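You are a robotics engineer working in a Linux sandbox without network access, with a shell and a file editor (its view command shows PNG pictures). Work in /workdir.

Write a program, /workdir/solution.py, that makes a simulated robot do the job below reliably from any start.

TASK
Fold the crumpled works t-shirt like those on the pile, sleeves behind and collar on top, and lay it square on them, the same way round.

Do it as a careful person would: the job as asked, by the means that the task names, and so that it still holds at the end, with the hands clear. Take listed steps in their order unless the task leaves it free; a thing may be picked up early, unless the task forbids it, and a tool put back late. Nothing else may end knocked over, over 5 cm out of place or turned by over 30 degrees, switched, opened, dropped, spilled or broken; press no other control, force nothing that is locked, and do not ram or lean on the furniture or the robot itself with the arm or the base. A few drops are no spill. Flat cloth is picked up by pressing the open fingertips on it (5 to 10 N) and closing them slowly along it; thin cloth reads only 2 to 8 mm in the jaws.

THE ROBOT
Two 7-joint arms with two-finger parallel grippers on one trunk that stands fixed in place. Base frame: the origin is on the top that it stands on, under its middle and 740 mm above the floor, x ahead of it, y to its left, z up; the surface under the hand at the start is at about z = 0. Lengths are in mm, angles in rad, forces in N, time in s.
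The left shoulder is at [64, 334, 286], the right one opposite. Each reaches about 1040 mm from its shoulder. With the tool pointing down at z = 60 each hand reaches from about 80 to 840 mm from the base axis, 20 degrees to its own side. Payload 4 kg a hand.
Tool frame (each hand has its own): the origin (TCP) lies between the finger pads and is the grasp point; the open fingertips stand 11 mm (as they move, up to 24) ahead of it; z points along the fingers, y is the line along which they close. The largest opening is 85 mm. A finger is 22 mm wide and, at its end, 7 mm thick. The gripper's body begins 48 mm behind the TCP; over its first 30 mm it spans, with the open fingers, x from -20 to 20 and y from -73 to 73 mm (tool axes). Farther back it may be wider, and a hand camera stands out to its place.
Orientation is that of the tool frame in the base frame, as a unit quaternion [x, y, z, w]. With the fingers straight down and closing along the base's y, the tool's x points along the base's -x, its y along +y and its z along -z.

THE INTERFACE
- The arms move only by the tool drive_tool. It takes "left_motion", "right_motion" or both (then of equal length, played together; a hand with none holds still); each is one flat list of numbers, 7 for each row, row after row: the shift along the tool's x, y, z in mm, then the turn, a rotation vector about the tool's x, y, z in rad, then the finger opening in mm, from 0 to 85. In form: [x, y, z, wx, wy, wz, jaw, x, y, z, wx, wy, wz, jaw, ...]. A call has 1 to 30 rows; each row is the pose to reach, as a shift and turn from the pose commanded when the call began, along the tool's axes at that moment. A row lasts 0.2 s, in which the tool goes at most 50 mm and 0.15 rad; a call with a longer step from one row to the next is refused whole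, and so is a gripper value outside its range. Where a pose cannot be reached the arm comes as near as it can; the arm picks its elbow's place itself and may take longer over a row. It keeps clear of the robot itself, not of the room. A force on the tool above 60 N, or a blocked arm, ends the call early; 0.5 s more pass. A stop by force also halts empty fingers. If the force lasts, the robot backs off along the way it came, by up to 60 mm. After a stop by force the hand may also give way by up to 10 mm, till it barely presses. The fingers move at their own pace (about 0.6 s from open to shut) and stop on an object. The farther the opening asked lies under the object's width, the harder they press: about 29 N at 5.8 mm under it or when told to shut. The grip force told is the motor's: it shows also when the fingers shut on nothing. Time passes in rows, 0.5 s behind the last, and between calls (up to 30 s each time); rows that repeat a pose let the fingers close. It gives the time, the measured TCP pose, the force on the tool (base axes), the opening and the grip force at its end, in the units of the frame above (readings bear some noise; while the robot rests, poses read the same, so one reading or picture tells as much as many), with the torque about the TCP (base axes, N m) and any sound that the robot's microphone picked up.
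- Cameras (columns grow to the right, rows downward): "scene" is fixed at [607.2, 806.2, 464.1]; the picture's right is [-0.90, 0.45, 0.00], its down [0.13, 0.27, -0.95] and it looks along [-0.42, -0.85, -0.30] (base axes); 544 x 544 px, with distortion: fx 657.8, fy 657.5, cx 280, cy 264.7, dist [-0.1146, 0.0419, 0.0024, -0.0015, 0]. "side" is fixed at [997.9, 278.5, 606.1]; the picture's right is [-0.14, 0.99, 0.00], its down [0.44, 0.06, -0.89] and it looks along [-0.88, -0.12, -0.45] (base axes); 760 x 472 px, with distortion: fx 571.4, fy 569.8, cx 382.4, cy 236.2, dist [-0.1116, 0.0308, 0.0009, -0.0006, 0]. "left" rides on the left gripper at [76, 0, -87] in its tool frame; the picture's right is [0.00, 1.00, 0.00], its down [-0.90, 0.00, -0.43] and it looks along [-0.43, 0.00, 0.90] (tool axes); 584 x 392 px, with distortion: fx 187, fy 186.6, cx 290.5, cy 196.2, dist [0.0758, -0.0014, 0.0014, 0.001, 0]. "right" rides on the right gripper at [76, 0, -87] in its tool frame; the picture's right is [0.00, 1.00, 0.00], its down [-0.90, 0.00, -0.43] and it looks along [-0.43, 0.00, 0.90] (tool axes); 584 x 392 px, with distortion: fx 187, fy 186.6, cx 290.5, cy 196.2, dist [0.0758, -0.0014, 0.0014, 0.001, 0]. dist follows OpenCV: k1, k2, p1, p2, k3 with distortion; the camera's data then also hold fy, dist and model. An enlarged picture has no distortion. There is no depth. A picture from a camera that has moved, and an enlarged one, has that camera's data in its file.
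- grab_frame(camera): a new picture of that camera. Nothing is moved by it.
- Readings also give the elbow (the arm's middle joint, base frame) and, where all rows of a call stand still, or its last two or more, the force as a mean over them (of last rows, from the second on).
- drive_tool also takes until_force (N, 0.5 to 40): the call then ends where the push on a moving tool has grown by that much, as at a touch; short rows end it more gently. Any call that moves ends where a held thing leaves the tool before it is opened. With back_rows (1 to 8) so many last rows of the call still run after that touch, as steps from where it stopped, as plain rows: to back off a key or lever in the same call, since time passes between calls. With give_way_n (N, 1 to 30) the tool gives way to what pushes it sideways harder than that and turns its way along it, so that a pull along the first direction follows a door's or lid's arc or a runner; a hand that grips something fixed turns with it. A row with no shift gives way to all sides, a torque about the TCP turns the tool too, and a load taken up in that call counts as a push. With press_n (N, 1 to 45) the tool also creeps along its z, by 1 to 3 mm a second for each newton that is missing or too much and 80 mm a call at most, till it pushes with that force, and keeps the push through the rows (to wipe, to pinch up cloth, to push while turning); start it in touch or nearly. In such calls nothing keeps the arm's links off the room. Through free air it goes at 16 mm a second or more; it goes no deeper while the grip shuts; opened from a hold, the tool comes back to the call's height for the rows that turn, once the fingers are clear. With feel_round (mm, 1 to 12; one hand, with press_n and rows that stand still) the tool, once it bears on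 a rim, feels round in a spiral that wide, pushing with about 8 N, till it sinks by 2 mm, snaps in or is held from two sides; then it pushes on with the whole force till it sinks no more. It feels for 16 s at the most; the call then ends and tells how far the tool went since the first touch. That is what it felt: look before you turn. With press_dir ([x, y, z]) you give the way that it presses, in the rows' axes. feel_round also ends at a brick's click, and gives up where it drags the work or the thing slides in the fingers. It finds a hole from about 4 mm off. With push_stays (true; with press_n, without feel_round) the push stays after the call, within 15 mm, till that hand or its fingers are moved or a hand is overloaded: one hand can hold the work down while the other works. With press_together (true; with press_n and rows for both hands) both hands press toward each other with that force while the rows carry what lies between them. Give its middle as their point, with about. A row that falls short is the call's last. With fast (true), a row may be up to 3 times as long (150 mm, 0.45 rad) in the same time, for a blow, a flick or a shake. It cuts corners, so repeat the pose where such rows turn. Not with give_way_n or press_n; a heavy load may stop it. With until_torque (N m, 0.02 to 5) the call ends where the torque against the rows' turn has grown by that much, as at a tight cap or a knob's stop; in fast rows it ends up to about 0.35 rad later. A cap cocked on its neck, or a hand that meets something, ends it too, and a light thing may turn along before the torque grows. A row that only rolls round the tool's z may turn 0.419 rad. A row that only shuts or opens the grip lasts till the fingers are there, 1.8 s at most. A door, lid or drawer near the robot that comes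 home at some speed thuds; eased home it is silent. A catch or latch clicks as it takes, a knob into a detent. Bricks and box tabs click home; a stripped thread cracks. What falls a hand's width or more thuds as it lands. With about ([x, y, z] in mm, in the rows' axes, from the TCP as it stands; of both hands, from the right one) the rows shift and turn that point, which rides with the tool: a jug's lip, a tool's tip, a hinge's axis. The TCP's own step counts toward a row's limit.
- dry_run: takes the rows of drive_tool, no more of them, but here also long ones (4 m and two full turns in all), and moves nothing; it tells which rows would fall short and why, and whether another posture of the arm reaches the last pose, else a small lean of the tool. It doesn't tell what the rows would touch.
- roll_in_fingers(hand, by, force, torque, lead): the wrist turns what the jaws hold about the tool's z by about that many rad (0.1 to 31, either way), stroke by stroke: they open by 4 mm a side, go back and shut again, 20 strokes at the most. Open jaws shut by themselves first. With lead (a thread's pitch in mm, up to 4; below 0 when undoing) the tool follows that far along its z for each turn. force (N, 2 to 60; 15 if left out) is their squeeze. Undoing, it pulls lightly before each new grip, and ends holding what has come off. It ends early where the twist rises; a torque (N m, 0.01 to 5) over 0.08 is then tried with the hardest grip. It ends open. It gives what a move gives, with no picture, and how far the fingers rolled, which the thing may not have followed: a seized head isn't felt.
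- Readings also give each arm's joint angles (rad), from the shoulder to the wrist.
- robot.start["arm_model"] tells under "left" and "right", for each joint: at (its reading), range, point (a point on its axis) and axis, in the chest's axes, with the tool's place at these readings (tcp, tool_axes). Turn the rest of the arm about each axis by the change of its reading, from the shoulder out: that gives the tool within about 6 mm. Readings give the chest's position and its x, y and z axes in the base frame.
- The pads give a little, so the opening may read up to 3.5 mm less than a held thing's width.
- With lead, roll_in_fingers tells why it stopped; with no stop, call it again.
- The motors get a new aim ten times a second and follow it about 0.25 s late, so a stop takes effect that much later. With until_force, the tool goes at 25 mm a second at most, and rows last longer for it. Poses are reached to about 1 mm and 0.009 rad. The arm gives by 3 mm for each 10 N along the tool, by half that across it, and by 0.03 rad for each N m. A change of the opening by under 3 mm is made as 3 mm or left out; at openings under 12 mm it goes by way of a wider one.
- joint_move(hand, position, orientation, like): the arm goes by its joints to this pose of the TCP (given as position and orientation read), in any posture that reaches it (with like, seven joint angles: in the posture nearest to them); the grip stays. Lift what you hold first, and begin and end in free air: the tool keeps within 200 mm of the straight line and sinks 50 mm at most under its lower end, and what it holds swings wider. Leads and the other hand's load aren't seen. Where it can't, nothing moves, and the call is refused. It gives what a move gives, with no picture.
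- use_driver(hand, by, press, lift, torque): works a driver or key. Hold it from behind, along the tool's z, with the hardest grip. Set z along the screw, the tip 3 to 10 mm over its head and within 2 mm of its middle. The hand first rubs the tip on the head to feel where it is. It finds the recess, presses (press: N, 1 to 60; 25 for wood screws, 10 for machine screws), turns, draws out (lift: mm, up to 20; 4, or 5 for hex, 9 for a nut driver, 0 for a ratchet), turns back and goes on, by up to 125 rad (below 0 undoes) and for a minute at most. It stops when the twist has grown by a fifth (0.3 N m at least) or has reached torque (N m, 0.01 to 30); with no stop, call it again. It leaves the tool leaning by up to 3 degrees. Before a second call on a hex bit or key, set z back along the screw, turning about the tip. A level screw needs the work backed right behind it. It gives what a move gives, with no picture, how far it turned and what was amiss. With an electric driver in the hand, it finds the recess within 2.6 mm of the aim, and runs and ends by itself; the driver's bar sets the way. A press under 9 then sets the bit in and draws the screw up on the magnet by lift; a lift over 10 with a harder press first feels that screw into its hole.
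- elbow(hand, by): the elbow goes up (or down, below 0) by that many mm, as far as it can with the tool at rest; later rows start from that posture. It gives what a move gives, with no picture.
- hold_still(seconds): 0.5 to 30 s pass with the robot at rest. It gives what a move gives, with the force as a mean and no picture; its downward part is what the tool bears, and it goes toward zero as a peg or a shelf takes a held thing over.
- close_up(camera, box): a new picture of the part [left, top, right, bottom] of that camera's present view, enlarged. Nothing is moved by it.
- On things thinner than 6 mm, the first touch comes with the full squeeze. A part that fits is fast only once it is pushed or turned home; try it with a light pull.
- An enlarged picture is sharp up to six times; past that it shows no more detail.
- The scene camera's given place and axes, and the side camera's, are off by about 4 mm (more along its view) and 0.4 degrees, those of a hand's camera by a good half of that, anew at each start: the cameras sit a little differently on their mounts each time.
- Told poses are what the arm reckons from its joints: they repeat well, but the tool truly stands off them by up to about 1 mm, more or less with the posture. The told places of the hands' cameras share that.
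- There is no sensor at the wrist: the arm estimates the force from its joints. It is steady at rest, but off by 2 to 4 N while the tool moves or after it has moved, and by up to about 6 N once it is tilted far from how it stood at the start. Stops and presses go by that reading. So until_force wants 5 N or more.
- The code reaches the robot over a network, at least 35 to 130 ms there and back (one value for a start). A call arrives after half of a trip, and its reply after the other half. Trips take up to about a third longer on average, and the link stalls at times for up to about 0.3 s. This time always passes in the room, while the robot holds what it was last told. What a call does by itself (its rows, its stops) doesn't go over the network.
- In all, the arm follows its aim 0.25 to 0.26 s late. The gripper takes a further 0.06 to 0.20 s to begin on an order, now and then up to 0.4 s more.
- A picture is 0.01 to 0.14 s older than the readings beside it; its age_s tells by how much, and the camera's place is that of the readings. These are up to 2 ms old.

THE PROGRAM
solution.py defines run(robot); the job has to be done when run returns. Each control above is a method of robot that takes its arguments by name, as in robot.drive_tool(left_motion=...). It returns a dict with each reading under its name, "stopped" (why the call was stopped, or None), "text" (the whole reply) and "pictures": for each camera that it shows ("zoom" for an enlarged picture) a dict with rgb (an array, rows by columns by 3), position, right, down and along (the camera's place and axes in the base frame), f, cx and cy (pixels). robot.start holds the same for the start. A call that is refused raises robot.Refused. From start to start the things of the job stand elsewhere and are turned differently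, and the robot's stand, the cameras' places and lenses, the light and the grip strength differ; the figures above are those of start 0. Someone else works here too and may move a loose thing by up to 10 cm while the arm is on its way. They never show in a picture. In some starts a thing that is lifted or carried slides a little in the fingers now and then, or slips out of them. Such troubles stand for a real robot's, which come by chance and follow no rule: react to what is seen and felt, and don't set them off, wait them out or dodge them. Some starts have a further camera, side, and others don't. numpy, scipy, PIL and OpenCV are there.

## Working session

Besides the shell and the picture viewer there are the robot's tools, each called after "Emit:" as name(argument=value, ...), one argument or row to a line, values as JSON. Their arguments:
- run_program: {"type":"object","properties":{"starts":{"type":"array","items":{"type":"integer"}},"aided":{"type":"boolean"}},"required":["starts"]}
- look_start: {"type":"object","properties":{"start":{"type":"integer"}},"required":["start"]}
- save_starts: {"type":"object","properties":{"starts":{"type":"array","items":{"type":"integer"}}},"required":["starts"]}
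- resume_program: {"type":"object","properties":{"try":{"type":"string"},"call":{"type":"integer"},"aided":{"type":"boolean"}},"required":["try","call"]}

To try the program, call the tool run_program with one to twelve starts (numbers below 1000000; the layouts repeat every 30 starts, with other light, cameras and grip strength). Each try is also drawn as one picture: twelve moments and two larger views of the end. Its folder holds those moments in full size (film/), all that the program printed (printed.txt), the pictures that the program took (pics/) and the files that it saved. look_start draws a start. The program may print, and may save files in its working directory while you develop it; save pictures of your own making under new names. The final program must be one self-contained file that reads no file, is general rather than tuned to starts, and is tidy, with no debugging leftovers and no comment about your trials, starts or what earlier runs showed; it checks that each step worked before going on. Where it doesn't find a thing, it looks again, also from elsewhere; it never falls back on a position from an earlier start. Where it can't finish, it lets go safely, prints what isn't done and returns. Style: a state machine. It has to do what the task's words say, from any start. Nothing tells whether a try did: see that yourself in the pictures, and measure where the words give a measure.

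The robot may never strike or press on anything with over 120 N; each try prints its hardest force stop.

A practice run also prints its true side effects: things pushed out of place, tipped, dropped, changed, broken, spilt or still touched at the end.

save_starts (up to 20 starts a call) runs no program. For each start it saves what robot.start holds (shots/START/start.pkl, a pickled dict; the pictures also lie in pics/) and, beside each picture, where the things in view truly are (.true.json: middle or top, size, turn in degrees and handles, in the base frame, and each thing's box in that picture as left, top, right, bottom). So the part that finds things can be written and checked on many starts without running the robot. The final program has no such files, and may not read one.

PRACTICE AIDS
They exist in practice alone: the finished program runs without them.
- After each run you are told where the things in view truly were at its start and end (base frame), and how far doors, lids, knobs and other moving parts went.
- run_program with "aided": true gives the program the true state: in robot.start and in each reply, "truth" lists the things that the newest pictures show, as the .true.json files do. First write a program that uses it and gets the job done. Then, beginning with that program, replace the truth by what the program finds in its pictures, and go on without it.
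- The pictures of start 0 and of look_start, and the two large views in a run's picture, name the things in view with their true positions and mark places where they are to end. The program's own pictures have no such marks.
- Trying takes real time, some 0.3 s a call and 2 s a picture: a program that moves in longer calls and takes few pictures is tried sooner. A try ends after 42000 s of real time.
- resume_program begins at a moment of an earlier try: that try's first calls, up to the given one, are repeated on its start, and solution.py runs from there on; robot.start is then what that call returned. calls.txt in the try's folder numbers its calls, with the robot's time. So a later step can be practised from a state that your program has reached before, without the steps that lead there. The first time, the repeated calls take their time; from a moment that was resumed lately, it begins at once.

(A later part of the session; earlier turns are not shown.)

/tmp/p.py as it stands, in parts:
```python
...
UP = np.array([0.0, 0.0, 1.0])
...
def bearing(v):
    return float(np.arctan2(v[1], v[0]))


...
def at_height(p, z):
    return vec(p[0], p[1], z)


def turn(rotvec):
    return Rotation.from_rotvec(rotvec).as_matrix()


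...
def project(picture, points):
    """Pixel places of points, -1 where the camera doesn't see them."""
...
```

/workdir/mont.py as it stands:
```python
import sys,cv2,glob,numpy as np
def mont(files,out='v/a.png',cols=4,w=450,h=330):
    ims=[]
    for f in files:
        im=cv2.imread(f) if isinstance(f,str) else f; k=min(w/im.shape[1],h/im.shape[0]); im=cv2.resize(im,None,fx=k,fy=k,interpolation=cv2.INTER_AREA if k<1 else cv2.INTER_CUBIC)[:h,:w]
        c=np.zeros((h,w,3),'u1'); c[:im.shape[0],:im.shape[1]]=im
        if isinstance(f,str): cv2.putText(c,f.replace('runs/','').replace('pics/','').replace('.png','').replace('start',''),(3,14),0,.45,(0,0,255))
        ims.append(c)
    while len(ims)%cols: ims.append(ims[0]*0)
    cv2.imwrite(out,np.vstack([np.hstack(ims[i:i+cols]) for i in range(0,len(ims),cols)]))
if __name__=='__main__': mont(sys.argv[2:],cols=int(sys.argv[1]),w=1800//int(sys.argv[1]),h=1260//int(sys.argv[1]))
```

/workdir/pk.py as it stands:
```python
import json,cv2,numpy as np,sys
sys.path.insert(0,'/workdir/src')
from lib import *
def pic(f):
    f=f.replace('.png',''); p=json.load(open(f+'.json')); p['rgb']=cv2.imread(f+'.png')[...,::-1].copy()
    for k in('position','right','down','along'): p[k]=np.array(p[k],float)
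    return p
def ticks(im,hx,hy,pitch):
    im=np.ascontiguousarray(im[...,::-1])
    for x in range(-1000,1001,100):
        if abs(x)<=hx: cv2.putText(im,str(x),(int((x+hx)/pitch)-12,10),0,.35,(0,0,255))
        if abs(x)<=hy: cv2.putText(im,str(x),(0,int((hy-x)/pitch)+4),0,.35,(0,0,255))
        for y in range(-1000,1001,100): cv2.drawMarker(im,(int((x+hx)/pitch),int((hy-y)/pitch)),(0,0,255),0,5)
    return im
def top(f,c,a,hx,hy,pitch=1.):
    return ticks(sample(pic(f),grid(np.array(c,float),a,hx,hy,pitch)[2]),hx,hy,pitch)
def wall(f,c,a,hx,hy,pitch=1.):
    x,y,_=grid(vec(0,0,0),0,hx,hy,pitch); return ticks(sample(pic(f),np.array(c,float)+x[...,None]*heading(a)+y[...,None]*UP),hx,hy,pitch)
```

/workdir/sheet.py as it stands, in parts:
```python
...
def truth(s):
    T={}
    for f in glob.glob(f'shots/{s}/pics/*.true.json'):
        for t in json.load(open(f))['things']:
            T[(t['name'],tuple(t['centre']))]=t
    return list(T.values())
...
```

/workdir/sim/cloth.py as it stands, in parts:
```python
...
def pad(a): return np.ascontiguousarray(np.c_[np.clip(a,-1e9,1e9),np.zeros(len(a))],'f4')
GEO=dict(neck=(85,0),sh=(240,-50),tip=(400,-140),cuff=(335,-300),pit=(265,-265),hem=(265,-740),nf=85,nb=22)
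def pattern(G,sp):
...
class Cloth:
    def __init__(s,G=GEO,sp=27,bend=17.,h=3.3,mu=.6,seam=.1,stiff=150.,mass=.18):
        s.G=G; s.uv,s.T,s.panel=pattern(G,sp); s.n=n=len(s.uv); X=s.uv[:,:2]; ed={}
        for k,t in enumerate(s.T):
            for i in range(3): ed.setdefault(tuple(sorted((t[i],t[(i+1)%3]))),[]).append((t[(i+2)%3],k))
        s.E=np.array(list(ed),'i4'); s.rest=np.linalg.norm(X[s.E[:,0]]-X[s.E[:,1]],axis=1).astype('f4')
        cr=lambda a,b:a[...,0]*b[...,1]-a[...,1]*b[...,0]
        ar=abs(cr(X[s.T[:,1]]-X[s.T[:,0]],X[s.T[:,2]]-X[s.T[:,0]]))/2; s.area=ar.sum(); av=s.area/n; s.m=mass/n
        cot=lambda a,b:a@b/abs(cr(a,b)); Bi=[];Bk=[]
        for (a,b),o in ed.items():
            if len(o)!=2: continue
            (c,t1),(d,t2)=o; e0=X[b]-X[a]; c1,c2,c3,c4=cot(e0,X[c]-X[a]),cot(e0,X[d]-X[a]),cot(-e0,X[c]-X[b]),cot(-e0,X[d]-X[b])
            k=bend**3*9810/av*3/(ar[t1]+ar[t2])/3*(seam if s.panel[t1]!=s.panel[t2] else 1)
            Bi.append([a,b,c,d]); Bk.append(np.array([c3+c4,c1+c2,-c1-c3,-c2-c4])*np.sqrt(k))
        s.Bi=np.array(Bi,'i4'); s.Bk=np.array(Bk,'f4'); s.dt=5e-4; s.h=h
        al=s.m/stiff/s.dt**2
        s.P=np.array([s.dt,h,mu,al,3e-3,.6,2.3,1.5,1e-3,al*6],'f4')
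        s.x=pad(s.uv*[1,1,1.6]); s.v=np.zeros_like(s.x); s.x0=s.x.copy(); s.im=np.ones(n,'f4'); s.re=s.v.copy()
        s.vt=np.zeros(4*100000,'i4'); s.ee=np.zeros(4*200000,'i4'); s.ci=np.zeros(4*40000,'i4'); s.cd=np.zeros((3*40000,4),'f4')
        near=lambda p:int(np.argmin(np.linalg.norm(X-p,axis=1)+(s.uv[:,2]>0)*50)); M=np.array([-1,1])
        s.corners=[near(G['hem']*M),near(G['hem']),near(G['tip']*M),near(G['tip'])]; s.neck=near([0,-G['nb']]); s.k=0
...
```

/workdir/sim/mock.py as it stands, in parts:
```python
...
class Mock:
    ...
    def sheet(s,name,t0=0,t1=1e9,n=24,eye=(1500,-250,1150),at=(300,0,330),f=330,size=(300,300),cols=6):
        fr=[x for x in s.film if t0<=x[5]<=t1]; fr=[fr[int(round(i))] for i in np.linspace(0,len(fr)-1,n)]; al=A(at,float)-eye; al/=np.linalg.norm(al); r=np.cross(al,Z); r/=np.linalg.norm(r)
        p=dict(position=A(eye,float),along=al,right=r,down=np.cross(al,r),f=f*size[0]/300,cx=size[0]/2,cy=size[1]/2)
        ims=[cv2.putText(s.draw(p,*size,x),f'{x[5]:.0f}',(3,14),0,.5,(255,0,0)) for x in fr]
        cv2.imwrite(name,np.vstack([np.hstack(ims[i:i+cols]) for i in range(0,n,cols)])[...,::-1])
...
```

View /workdir/v/a.png

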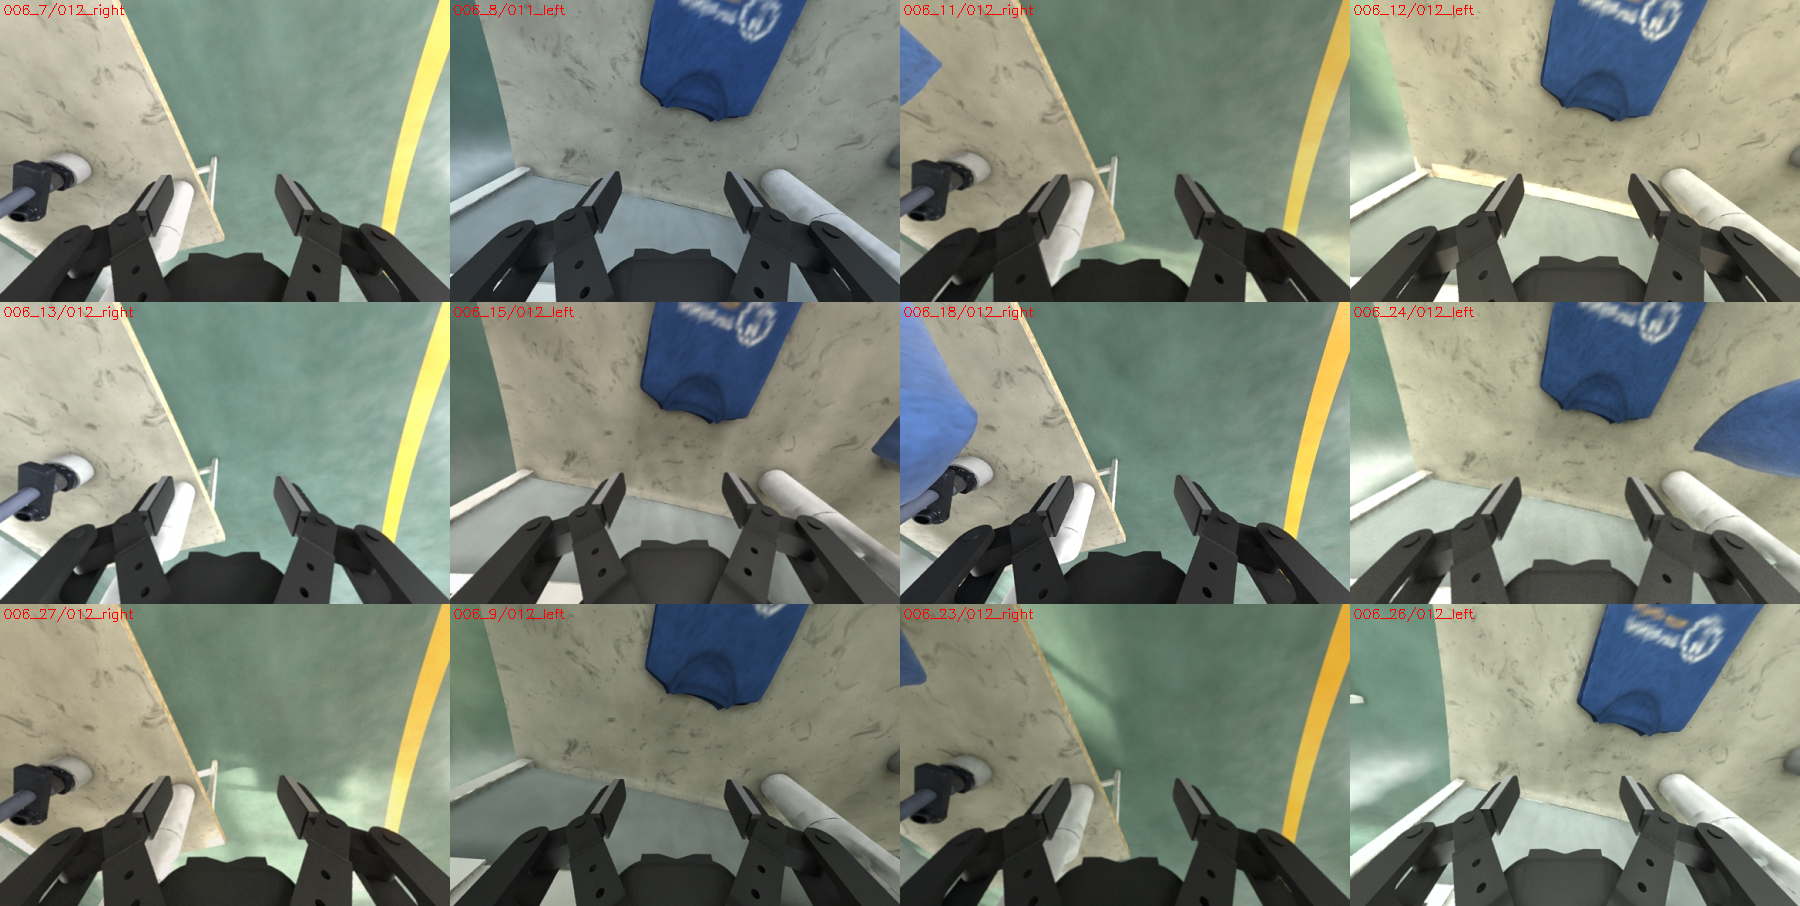

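```bash
cd /workdir
python3 - <<'E'
import sheet,json
for s in (0,7,10,16):
    for t in sheet.truth(s): print(s,json.dumps(t)[:900])
E
python3 - <<'E'
from pk import *
from mont import mont
import glob
ims=[]
for s in (7,27):
    f=sorted(glob.glob(f'runs/006_start{s}/pics/*_zoom.png'))[0]; print(f,pic(f)['position'])
    ims.append(top(f,(530,356,38),np.pi/4,220,220,.5))
mont(ims,cols=2,w=881,h=881)
E
```

```text
0 {"name": "works t-shirt", "centre": [305.0, 158.0, 45.0], "corners": [[231.0, 76.0, 1.0], [390.0, 23.0, 2.0], [427.0, 239.0, 1.0], [241.0, 239.0, 90.0]], "top_z": 133.0, "own_corners": [[293.0, 157.0, 55.0], [337.0, 78.0, 2.0], [296.0, 133.0, 1.0], [427.0, 190.0, 1.0]], "lies_open": 0.13, "neck": [343.0, 163.0, 4.0], "box": [-45, -28, 220, 127]}
0 {"name": "folded works t-shirt", "centre": [600.0, 426.0, 29.0], "size": [286.0, 372.0, 20.0], "yaw": 46.0, "tilt": 0, "foot_top_z": [20.0, 39.0], "box": [212, 108, 409, 286]}
0 {"name": "folded works t-shirt", "centre": [592.0, 444.0, 9.0], "size": [286.0, 372.0, 20.0], "yaw": 44.0, "tilt": 0, "foot_top_z": [-4.0, 22.0], "box": [218, 109, 393, 216]}
7 {"name": "works t-shirt", "centre": [191.0, 38.0, 45.0], "corners": [[89.0, -3.0, 1.0], [209.0, -121.0, 2.0], [337.0, 57.0, 1.0], [170.0, 139.0, 90.0]], "top_z": 133.0, "own_corners": [[180.0, 42.0, 55.0], [185.0, -48.0, 1.0], [172.0, 19.0, 1.0], [315.0, 14.0, 1.0]], "lies_open": 0.13, "neck": [228.0, 26.0, 4.0], "box": [48, -16, 183, 61]}
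7 {"name": "folded works t-shirt", "centre": [530.0, 356.0, 29.0], "size": [286.0, 372.0, 20.0], "yaw": 46.0, "tilt": 0, "foot_top_z": [20.0, 39.0], "box": [233, 48, 450, 263]}
7 {"name": "folded works t-shirt", "centre": [522.0, 373.0, 9.0], "size": [286.0, 372.0, 20.0], "yaw": 44.0, "tilt": 0, "foot_top_z": [-4.0, 22.0], "box": [239, 54, 407, 183]}
10 {"name": "works t-shirt", "centre": [153.0, -135.0, 45.0], "corners": [[136.0, -26.0, 1.0], [-6.0, -117.0, 2.0], [139.0, -281.0, 1.0], [256.0, -136.0, 90.0]], "top_z": 133.0, "own_corners": [[160.0, -125.0, 55.0], [71.0, -110.0, 1.0], [139.0, -113.0, 1.0], [102.0, -251.0, 1.0]], "lies_open": 0.13, "neck": [133.0, -169.0, 4.0], "box": [172, -5, 250, 14]}
10 {"name": "folded works t-shirt", "centre": [127.0, -576.0, 29.0], "size": [286.0, 372.0, 20.0], "yaw": -89.0, "tilt": 0, "foot_top_z": [20.0, 39.0], "box": [-45, -28, 23, 45]}
10 {"name": "folded works t-shirt", "centre": [145.0, -583.0, 9.0], "size": [286.0, 372.0, 20.0], "yaw": -91.0, "tilt": 0, "foot_top_z": [-4.0, 22.0], "box": [-45, -28, 36, 56]}
16 {"name": "works t-shirt", "centre": [171.0, -153.0, 45.0], "corners": [[104.0, -65.0, 1.0], [22.0, -212.0, 2.0], [228.0, -288.0, 1.0], [262.0, -105.0, 90.0]], "top_z": 133.0, "own_corners": [[172.0, -141.0, 55.0], [86.0, -169.0, 1.0], [147.0, -140.0, 1.0], [180.0, -278.0, 1.0]], "lies_open": 0.13, "neck": [169.0, -191.0, 4.0], "box": [154, -6, 276, 46]}
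16 {"name": "folded works t-shirt", "centre": [426.0, -459.0, 29.0], "size": [286.0, 372.0, 20.0], "yaw": -44.0, "tilt": 0, "foot_top_z": [20.0, 39.0], "box": [-45, -28, 198, 210]}
16 {"name": "folded works t-shirt", "centre": [443.0, -451.0, 9.0], "size": [286.0, 372.0, 20.0], "yaw": -46.0, "tilt": 0, "foot_top_z": [-4.0, 22.0], "box": [21, -19, 202, 208]}
runs/006_start7/pics/069_zoom.png [490.3 399.1 522.3]
runs/006_start27/pics/063_zoom.png [495.2 393.4 524.8]
```

View /workdir/v/a.png

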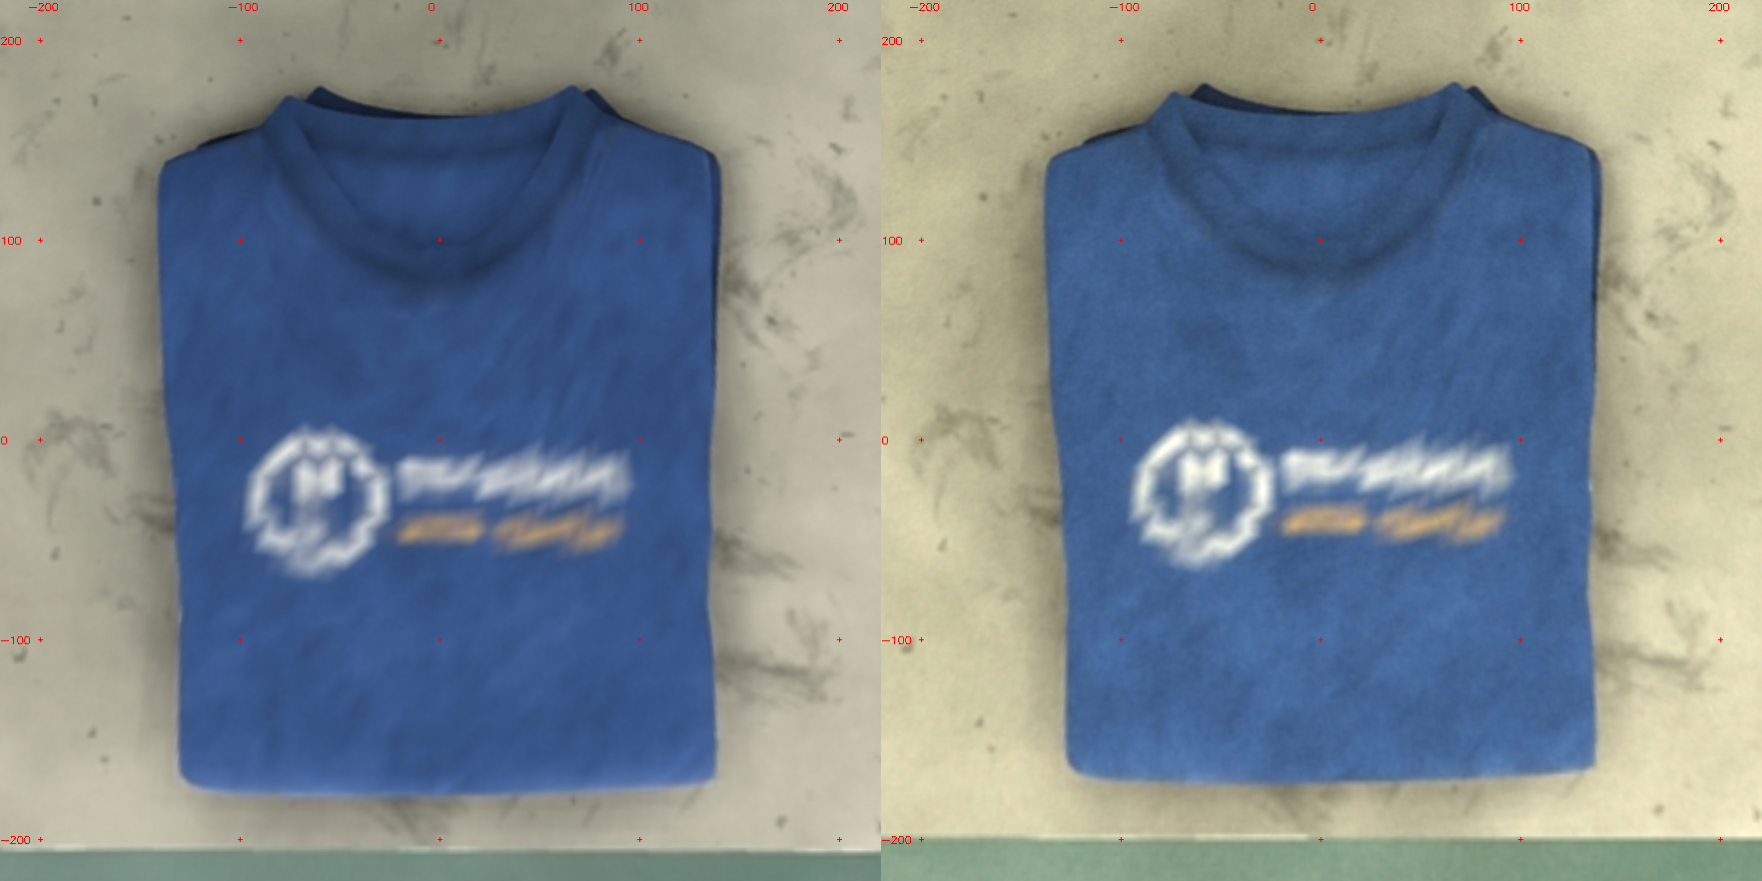

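```bash
cd /workdir; python3 - <<'E'
from pk import *
from mont import mont
import glob,sheet,json
ims=[]
for s in (0,7,10,15,24,27,1,9):
    t=[t for t in sheet.truth(s) if t['name']=='works t-shirt'][0]; c=np.array(t['centre'],float); d=np.array(t['own_corners'][3])-c
    fs=glob.glob(f'shots/{s}/pics/*left.png')+glob.glob(f'shots/{s}/pics/*right.png')+glob.glob(f'runs/006_start{s}/pics/00[3-6]*.png')+glob.glob(f'runs/005_start{s}/pics/00[1-6]*t.png')
    f=min(fs,key=lambda f:np.linalg.norm((pic(f)['position']-c)[:2])+ (1000 if (project(pic(f),(c+d*1.3)[None])[0]<0).any() else 0))
    p=pic(f); a=bearing(d); rel=turn(UP*-a)@(p['position']-c)
    im=top(f,at_height(c,5),a,220,220,1.); cv2.putText(im,f'{s} cam {rel.round()}',(30,430),0,.5,(0,0,255)); cv2.circle(im,(int(220+np.linalg.norm(d[:2])),220),4,(0,255,255),1); ims.append(im)
mont(ims,cols=4,w=441,h=441)
E
```

```text
(no output)
```

View /workdir/v/a.png

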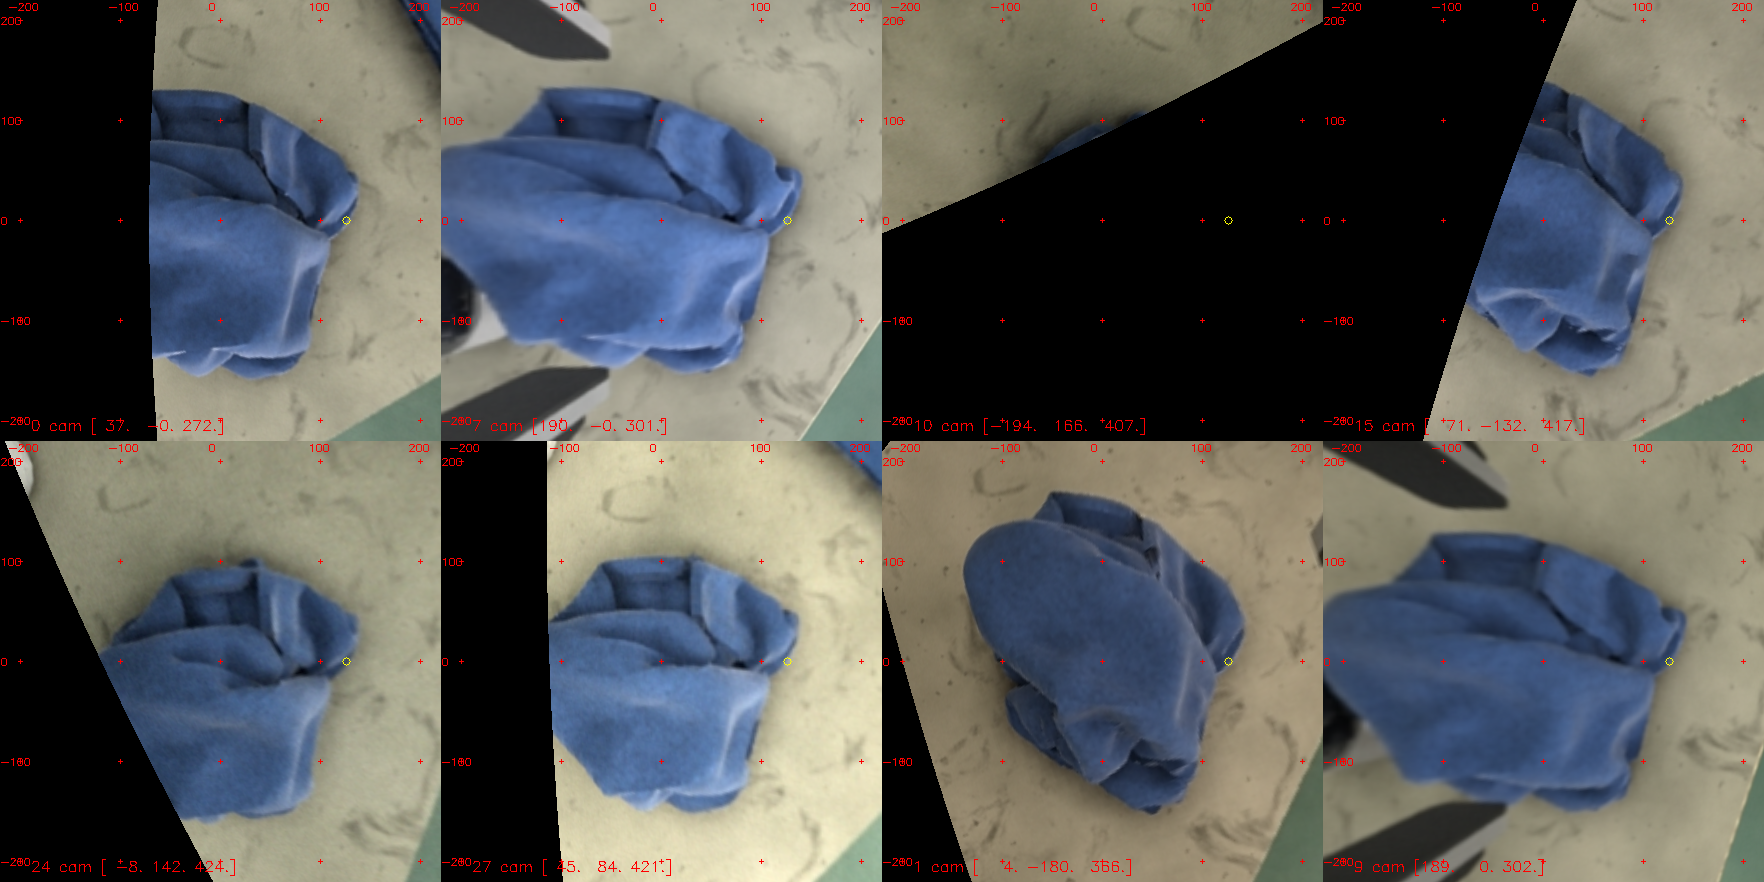

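```bash
cd /workdir
python3 - <<'E'
import sheet,numpy as np,sys
sys.path.insert(0,'sim')
PILE={0:(600,426,45),1:(671,497,45),2:(565,391,45),7:(530,356,45),9:(565,320,45),10:(127,-576,-90),14:(177,-626,-90),16:(426,-459,-45),20:(-356,530,135),23:(459,285,45),26:(494,249,45),29:(123,626,90)}
for k,l in {0:(3,17),1:(4,5,6,19,22),2:(21,),7:(8,11,12,13,15,18,24,27),14:(25,28)}.items():
    for i in l: PILE[i]=PILE[k]
for s in range(30):
    T=sheet.truth(s); t=[t for t in T if t['name']=='works t-shirt']
    p=[x for x in T if x['name'].startswith('folded') and x['centre'][2]>20]
    if not t: print(s,'no heap'); continue
    t=t[0]; c=np.array(t['centre']); d=np.array(t['own_corners'][3])-c; x,y,a=PILE[s]; ar=np.radians(a); r=c[:2]-[x,y]
    print(s,PILE[s],p[0]['centre'] if p else None,'heap',c[:2],'uv',round(r@[np.cos(ar),np.sin(ar)]),round(r@[-np.sin(ar),np.cos(ar)]),'S3 rel U',round((np.degrees(np.arctan2(d[1],d[0]))-a+180)%360-180))
E
python3 - <<'E'
import re
s=open('/workdir/sim/cloth.py').read()
s=s.replace("GEO=dict(neck=(85,0),sh=(240,-50),tip=(400,-140),cuff=(335,-300),pit=(265,-265),hem=(265,-740),nf=85,nb=22)","GEO=dict(neck=(76,0),sh=(205,-66),tip=(366,-150),cuff=(302,-275),pit=(225,-245),hem=(225,-655),nf=85,nb=18)")
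s=s.replace("sp=27,bend=17.,h=3.3","sp=24,bend=12.,h=3.0")
open('/workdir/sim/cloth.py','w').write(s)
E
```

```text
0 (600, 426, 45) [600.0, 426.0, 29.0] heap [305. 158.] uv -398 19 S3 rel U -30
1 (671, 497, 45) [671.0, 497.0, 29.0] heap [355. 189.] uv -441 6 S3 rel U -64
2 (565, 391, 45) [565.0, 391.0, 29.0] heap [253. 107.] uv -421 20 S3 rel U -40
3 (600, 426, 45) [600.0, 426.0, 29.0] heap [314. 144.] uv -402 3 S3 rel U -68
4 (671, 497, 45) [671.0, 497.0, 29.0] heap [431. 180.] uv -394 -54 S3 rel U -54
5 (671, 497, 45) [671.0, 497.0, 29.0] heap [353. 207.] uv -430 20 S3 rel U -45
6 (671, 497, 45) [671.0, 497.0, 29.0] heap [350. 218.] uv -424 30 S3 rel U -41
7 (530, 356, 45) [530.0, 356.0, 29.0] heap [191.  38.] uv -465 15 S3 rel U -56
8 (530, 356, 45) [530.0, 356.0, 29.0] heap [197.  36.] uv -462 9 S3 rel U -70
9 (565, 320, 45) [565.0, 320.0, 29.0] heap [193. -37.] uv -515 11 S3 rel U -72
10 (127, -576, -90) [127.0, -576.0, 29.0] heap [ 153. -135.] uv -441 26 S3 rel U -24
11 (530, 356, 45) [530.0, 356.0, 29.0] heap [194.  76.] uv -436 40 S3 rel U -59
12 (530, 356, 45) [530.0, 356.0, 29.0] heap [180.  16.] uv -488 7 S3 rel U -40
13 (530, 356, 45) [530.0, 356.0, 29.0] heap [197.  28.] uv -467 4 S3 rel U -72
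14 (177, -626, -90) [177.0, -626.0, 29.0] heap [ 194. -187.] uv -439 17 S3 rel U -26
15 (530, 356, 45) [530.0, 356.0, 29.0] heap [182.  20.] uv -484 8 S3 rel U -27
16 (426, -459, -45) [426.0, -459.0, 29.0] heap [ 171. -153.] uv -397 36 S3 rel U -41
17 (600, 426, 45) [600.0, 426.0, 29.0] heap [291. 141.] uv -420 17 S3 rel U -24
18 (530, 356, 45) [530.0, 356.0, 29.0] heap [201. -30.] uv -506 -40 S3 rel U -55
19 (671, 497, 45) [671.0, 497.0, 29.0] heap [385. 136.] uv -457 -53 S3 rel U -41
20 (-356, 530, 135) None heap [125. 127.] uv -625 -55 S3 rel U -47
21 (565, 391, 45) [565.0, 391.0, 29.0] heap [244. 110.] uv -426 28 S3 rel U -37
22 (671, 497, 45) None heap [399. 171.] uv -423 -38 S3 rel U -58
23 (459, 285, 45) [459.0, 285.0, 29.0] heap [207. -58.] uv -421 -64 S3 rel U -50
24 (530, 356, 45) [530.0, 356.0, 29.0] heap [194.  64.] uv -444 31 S3 rel U -69
25 (177, -626, -90) [177.0, -626.0, 29.0] heap [ 202. -133.] uv -493 25 S3 rel U -72
26 (494, 249, 45) None heap [197. -35.] uv -411 9 S3 rel U -25
27 (530, 356, 45) [530.0, 356.0, 29.0] heap [207.  99.] uv -410 47 S3 rel U -46
28 (177, -626, -90) [177.0, -626.0, 29.0] heap [ 174. -135.] uv -491 -3 S3 rel U -36
29 (123, 626, 90) [123.0, 626.0, 29.0] heap [144. 125.] uv -501 -21 S3 rel U -63
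```

```bash
cd /workdir; ls; ls src sim runs
```

```text
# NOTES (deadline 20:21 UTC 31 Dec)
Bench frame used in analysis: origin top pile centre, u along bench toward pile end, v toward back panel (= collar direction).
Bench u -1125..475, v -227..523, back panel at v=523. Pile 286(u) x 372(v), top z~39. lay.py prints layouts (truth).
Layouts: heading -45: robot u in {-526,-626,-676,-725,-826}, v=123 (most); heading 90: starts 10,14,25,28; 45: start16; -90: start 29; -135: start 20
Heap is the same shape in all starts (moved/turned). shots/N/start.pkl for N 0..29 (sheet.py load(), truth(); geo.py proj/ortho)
Sim is VERY slow: ~40-80 s real per sim s while cloth moves (2 s per sim s when it sleeps). run_program blocks. grab_frame reply has no readings.
drive_tool keeps posture (elbow may drift to the mast and rows fall short) -> use joint_move(like=) for posture.
Fold idea: get shoulders -> drape in half (face up, lower half under) -> pinch both ends of side fold line x=143 -> lift -> drape on pile (far flap under).
__pycache__
geo.py
lay.py
mont.py
pics
pk.py
runs
sheet.py
shots
sim
solution.py
src
start0
v
runs:
002_start1
004_start0
005_start0
005_start1
005_start10
005_start16
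005_start17
005_start20
005_start22
005_start25
005_start26
005_start29
005_start3
005_start7
006_start11
006_start12
006_start13
006_start15
006_start18
006_start23
006_start24
006_start26
006_start27
006_start7
006_start8
006_start9

sim:
cloth.py
heap_0_1215134_27.npy
jit.py
mock.py

src:
base0.py
e1.py
e2.py
e3.py
e4.py
lib.py
```

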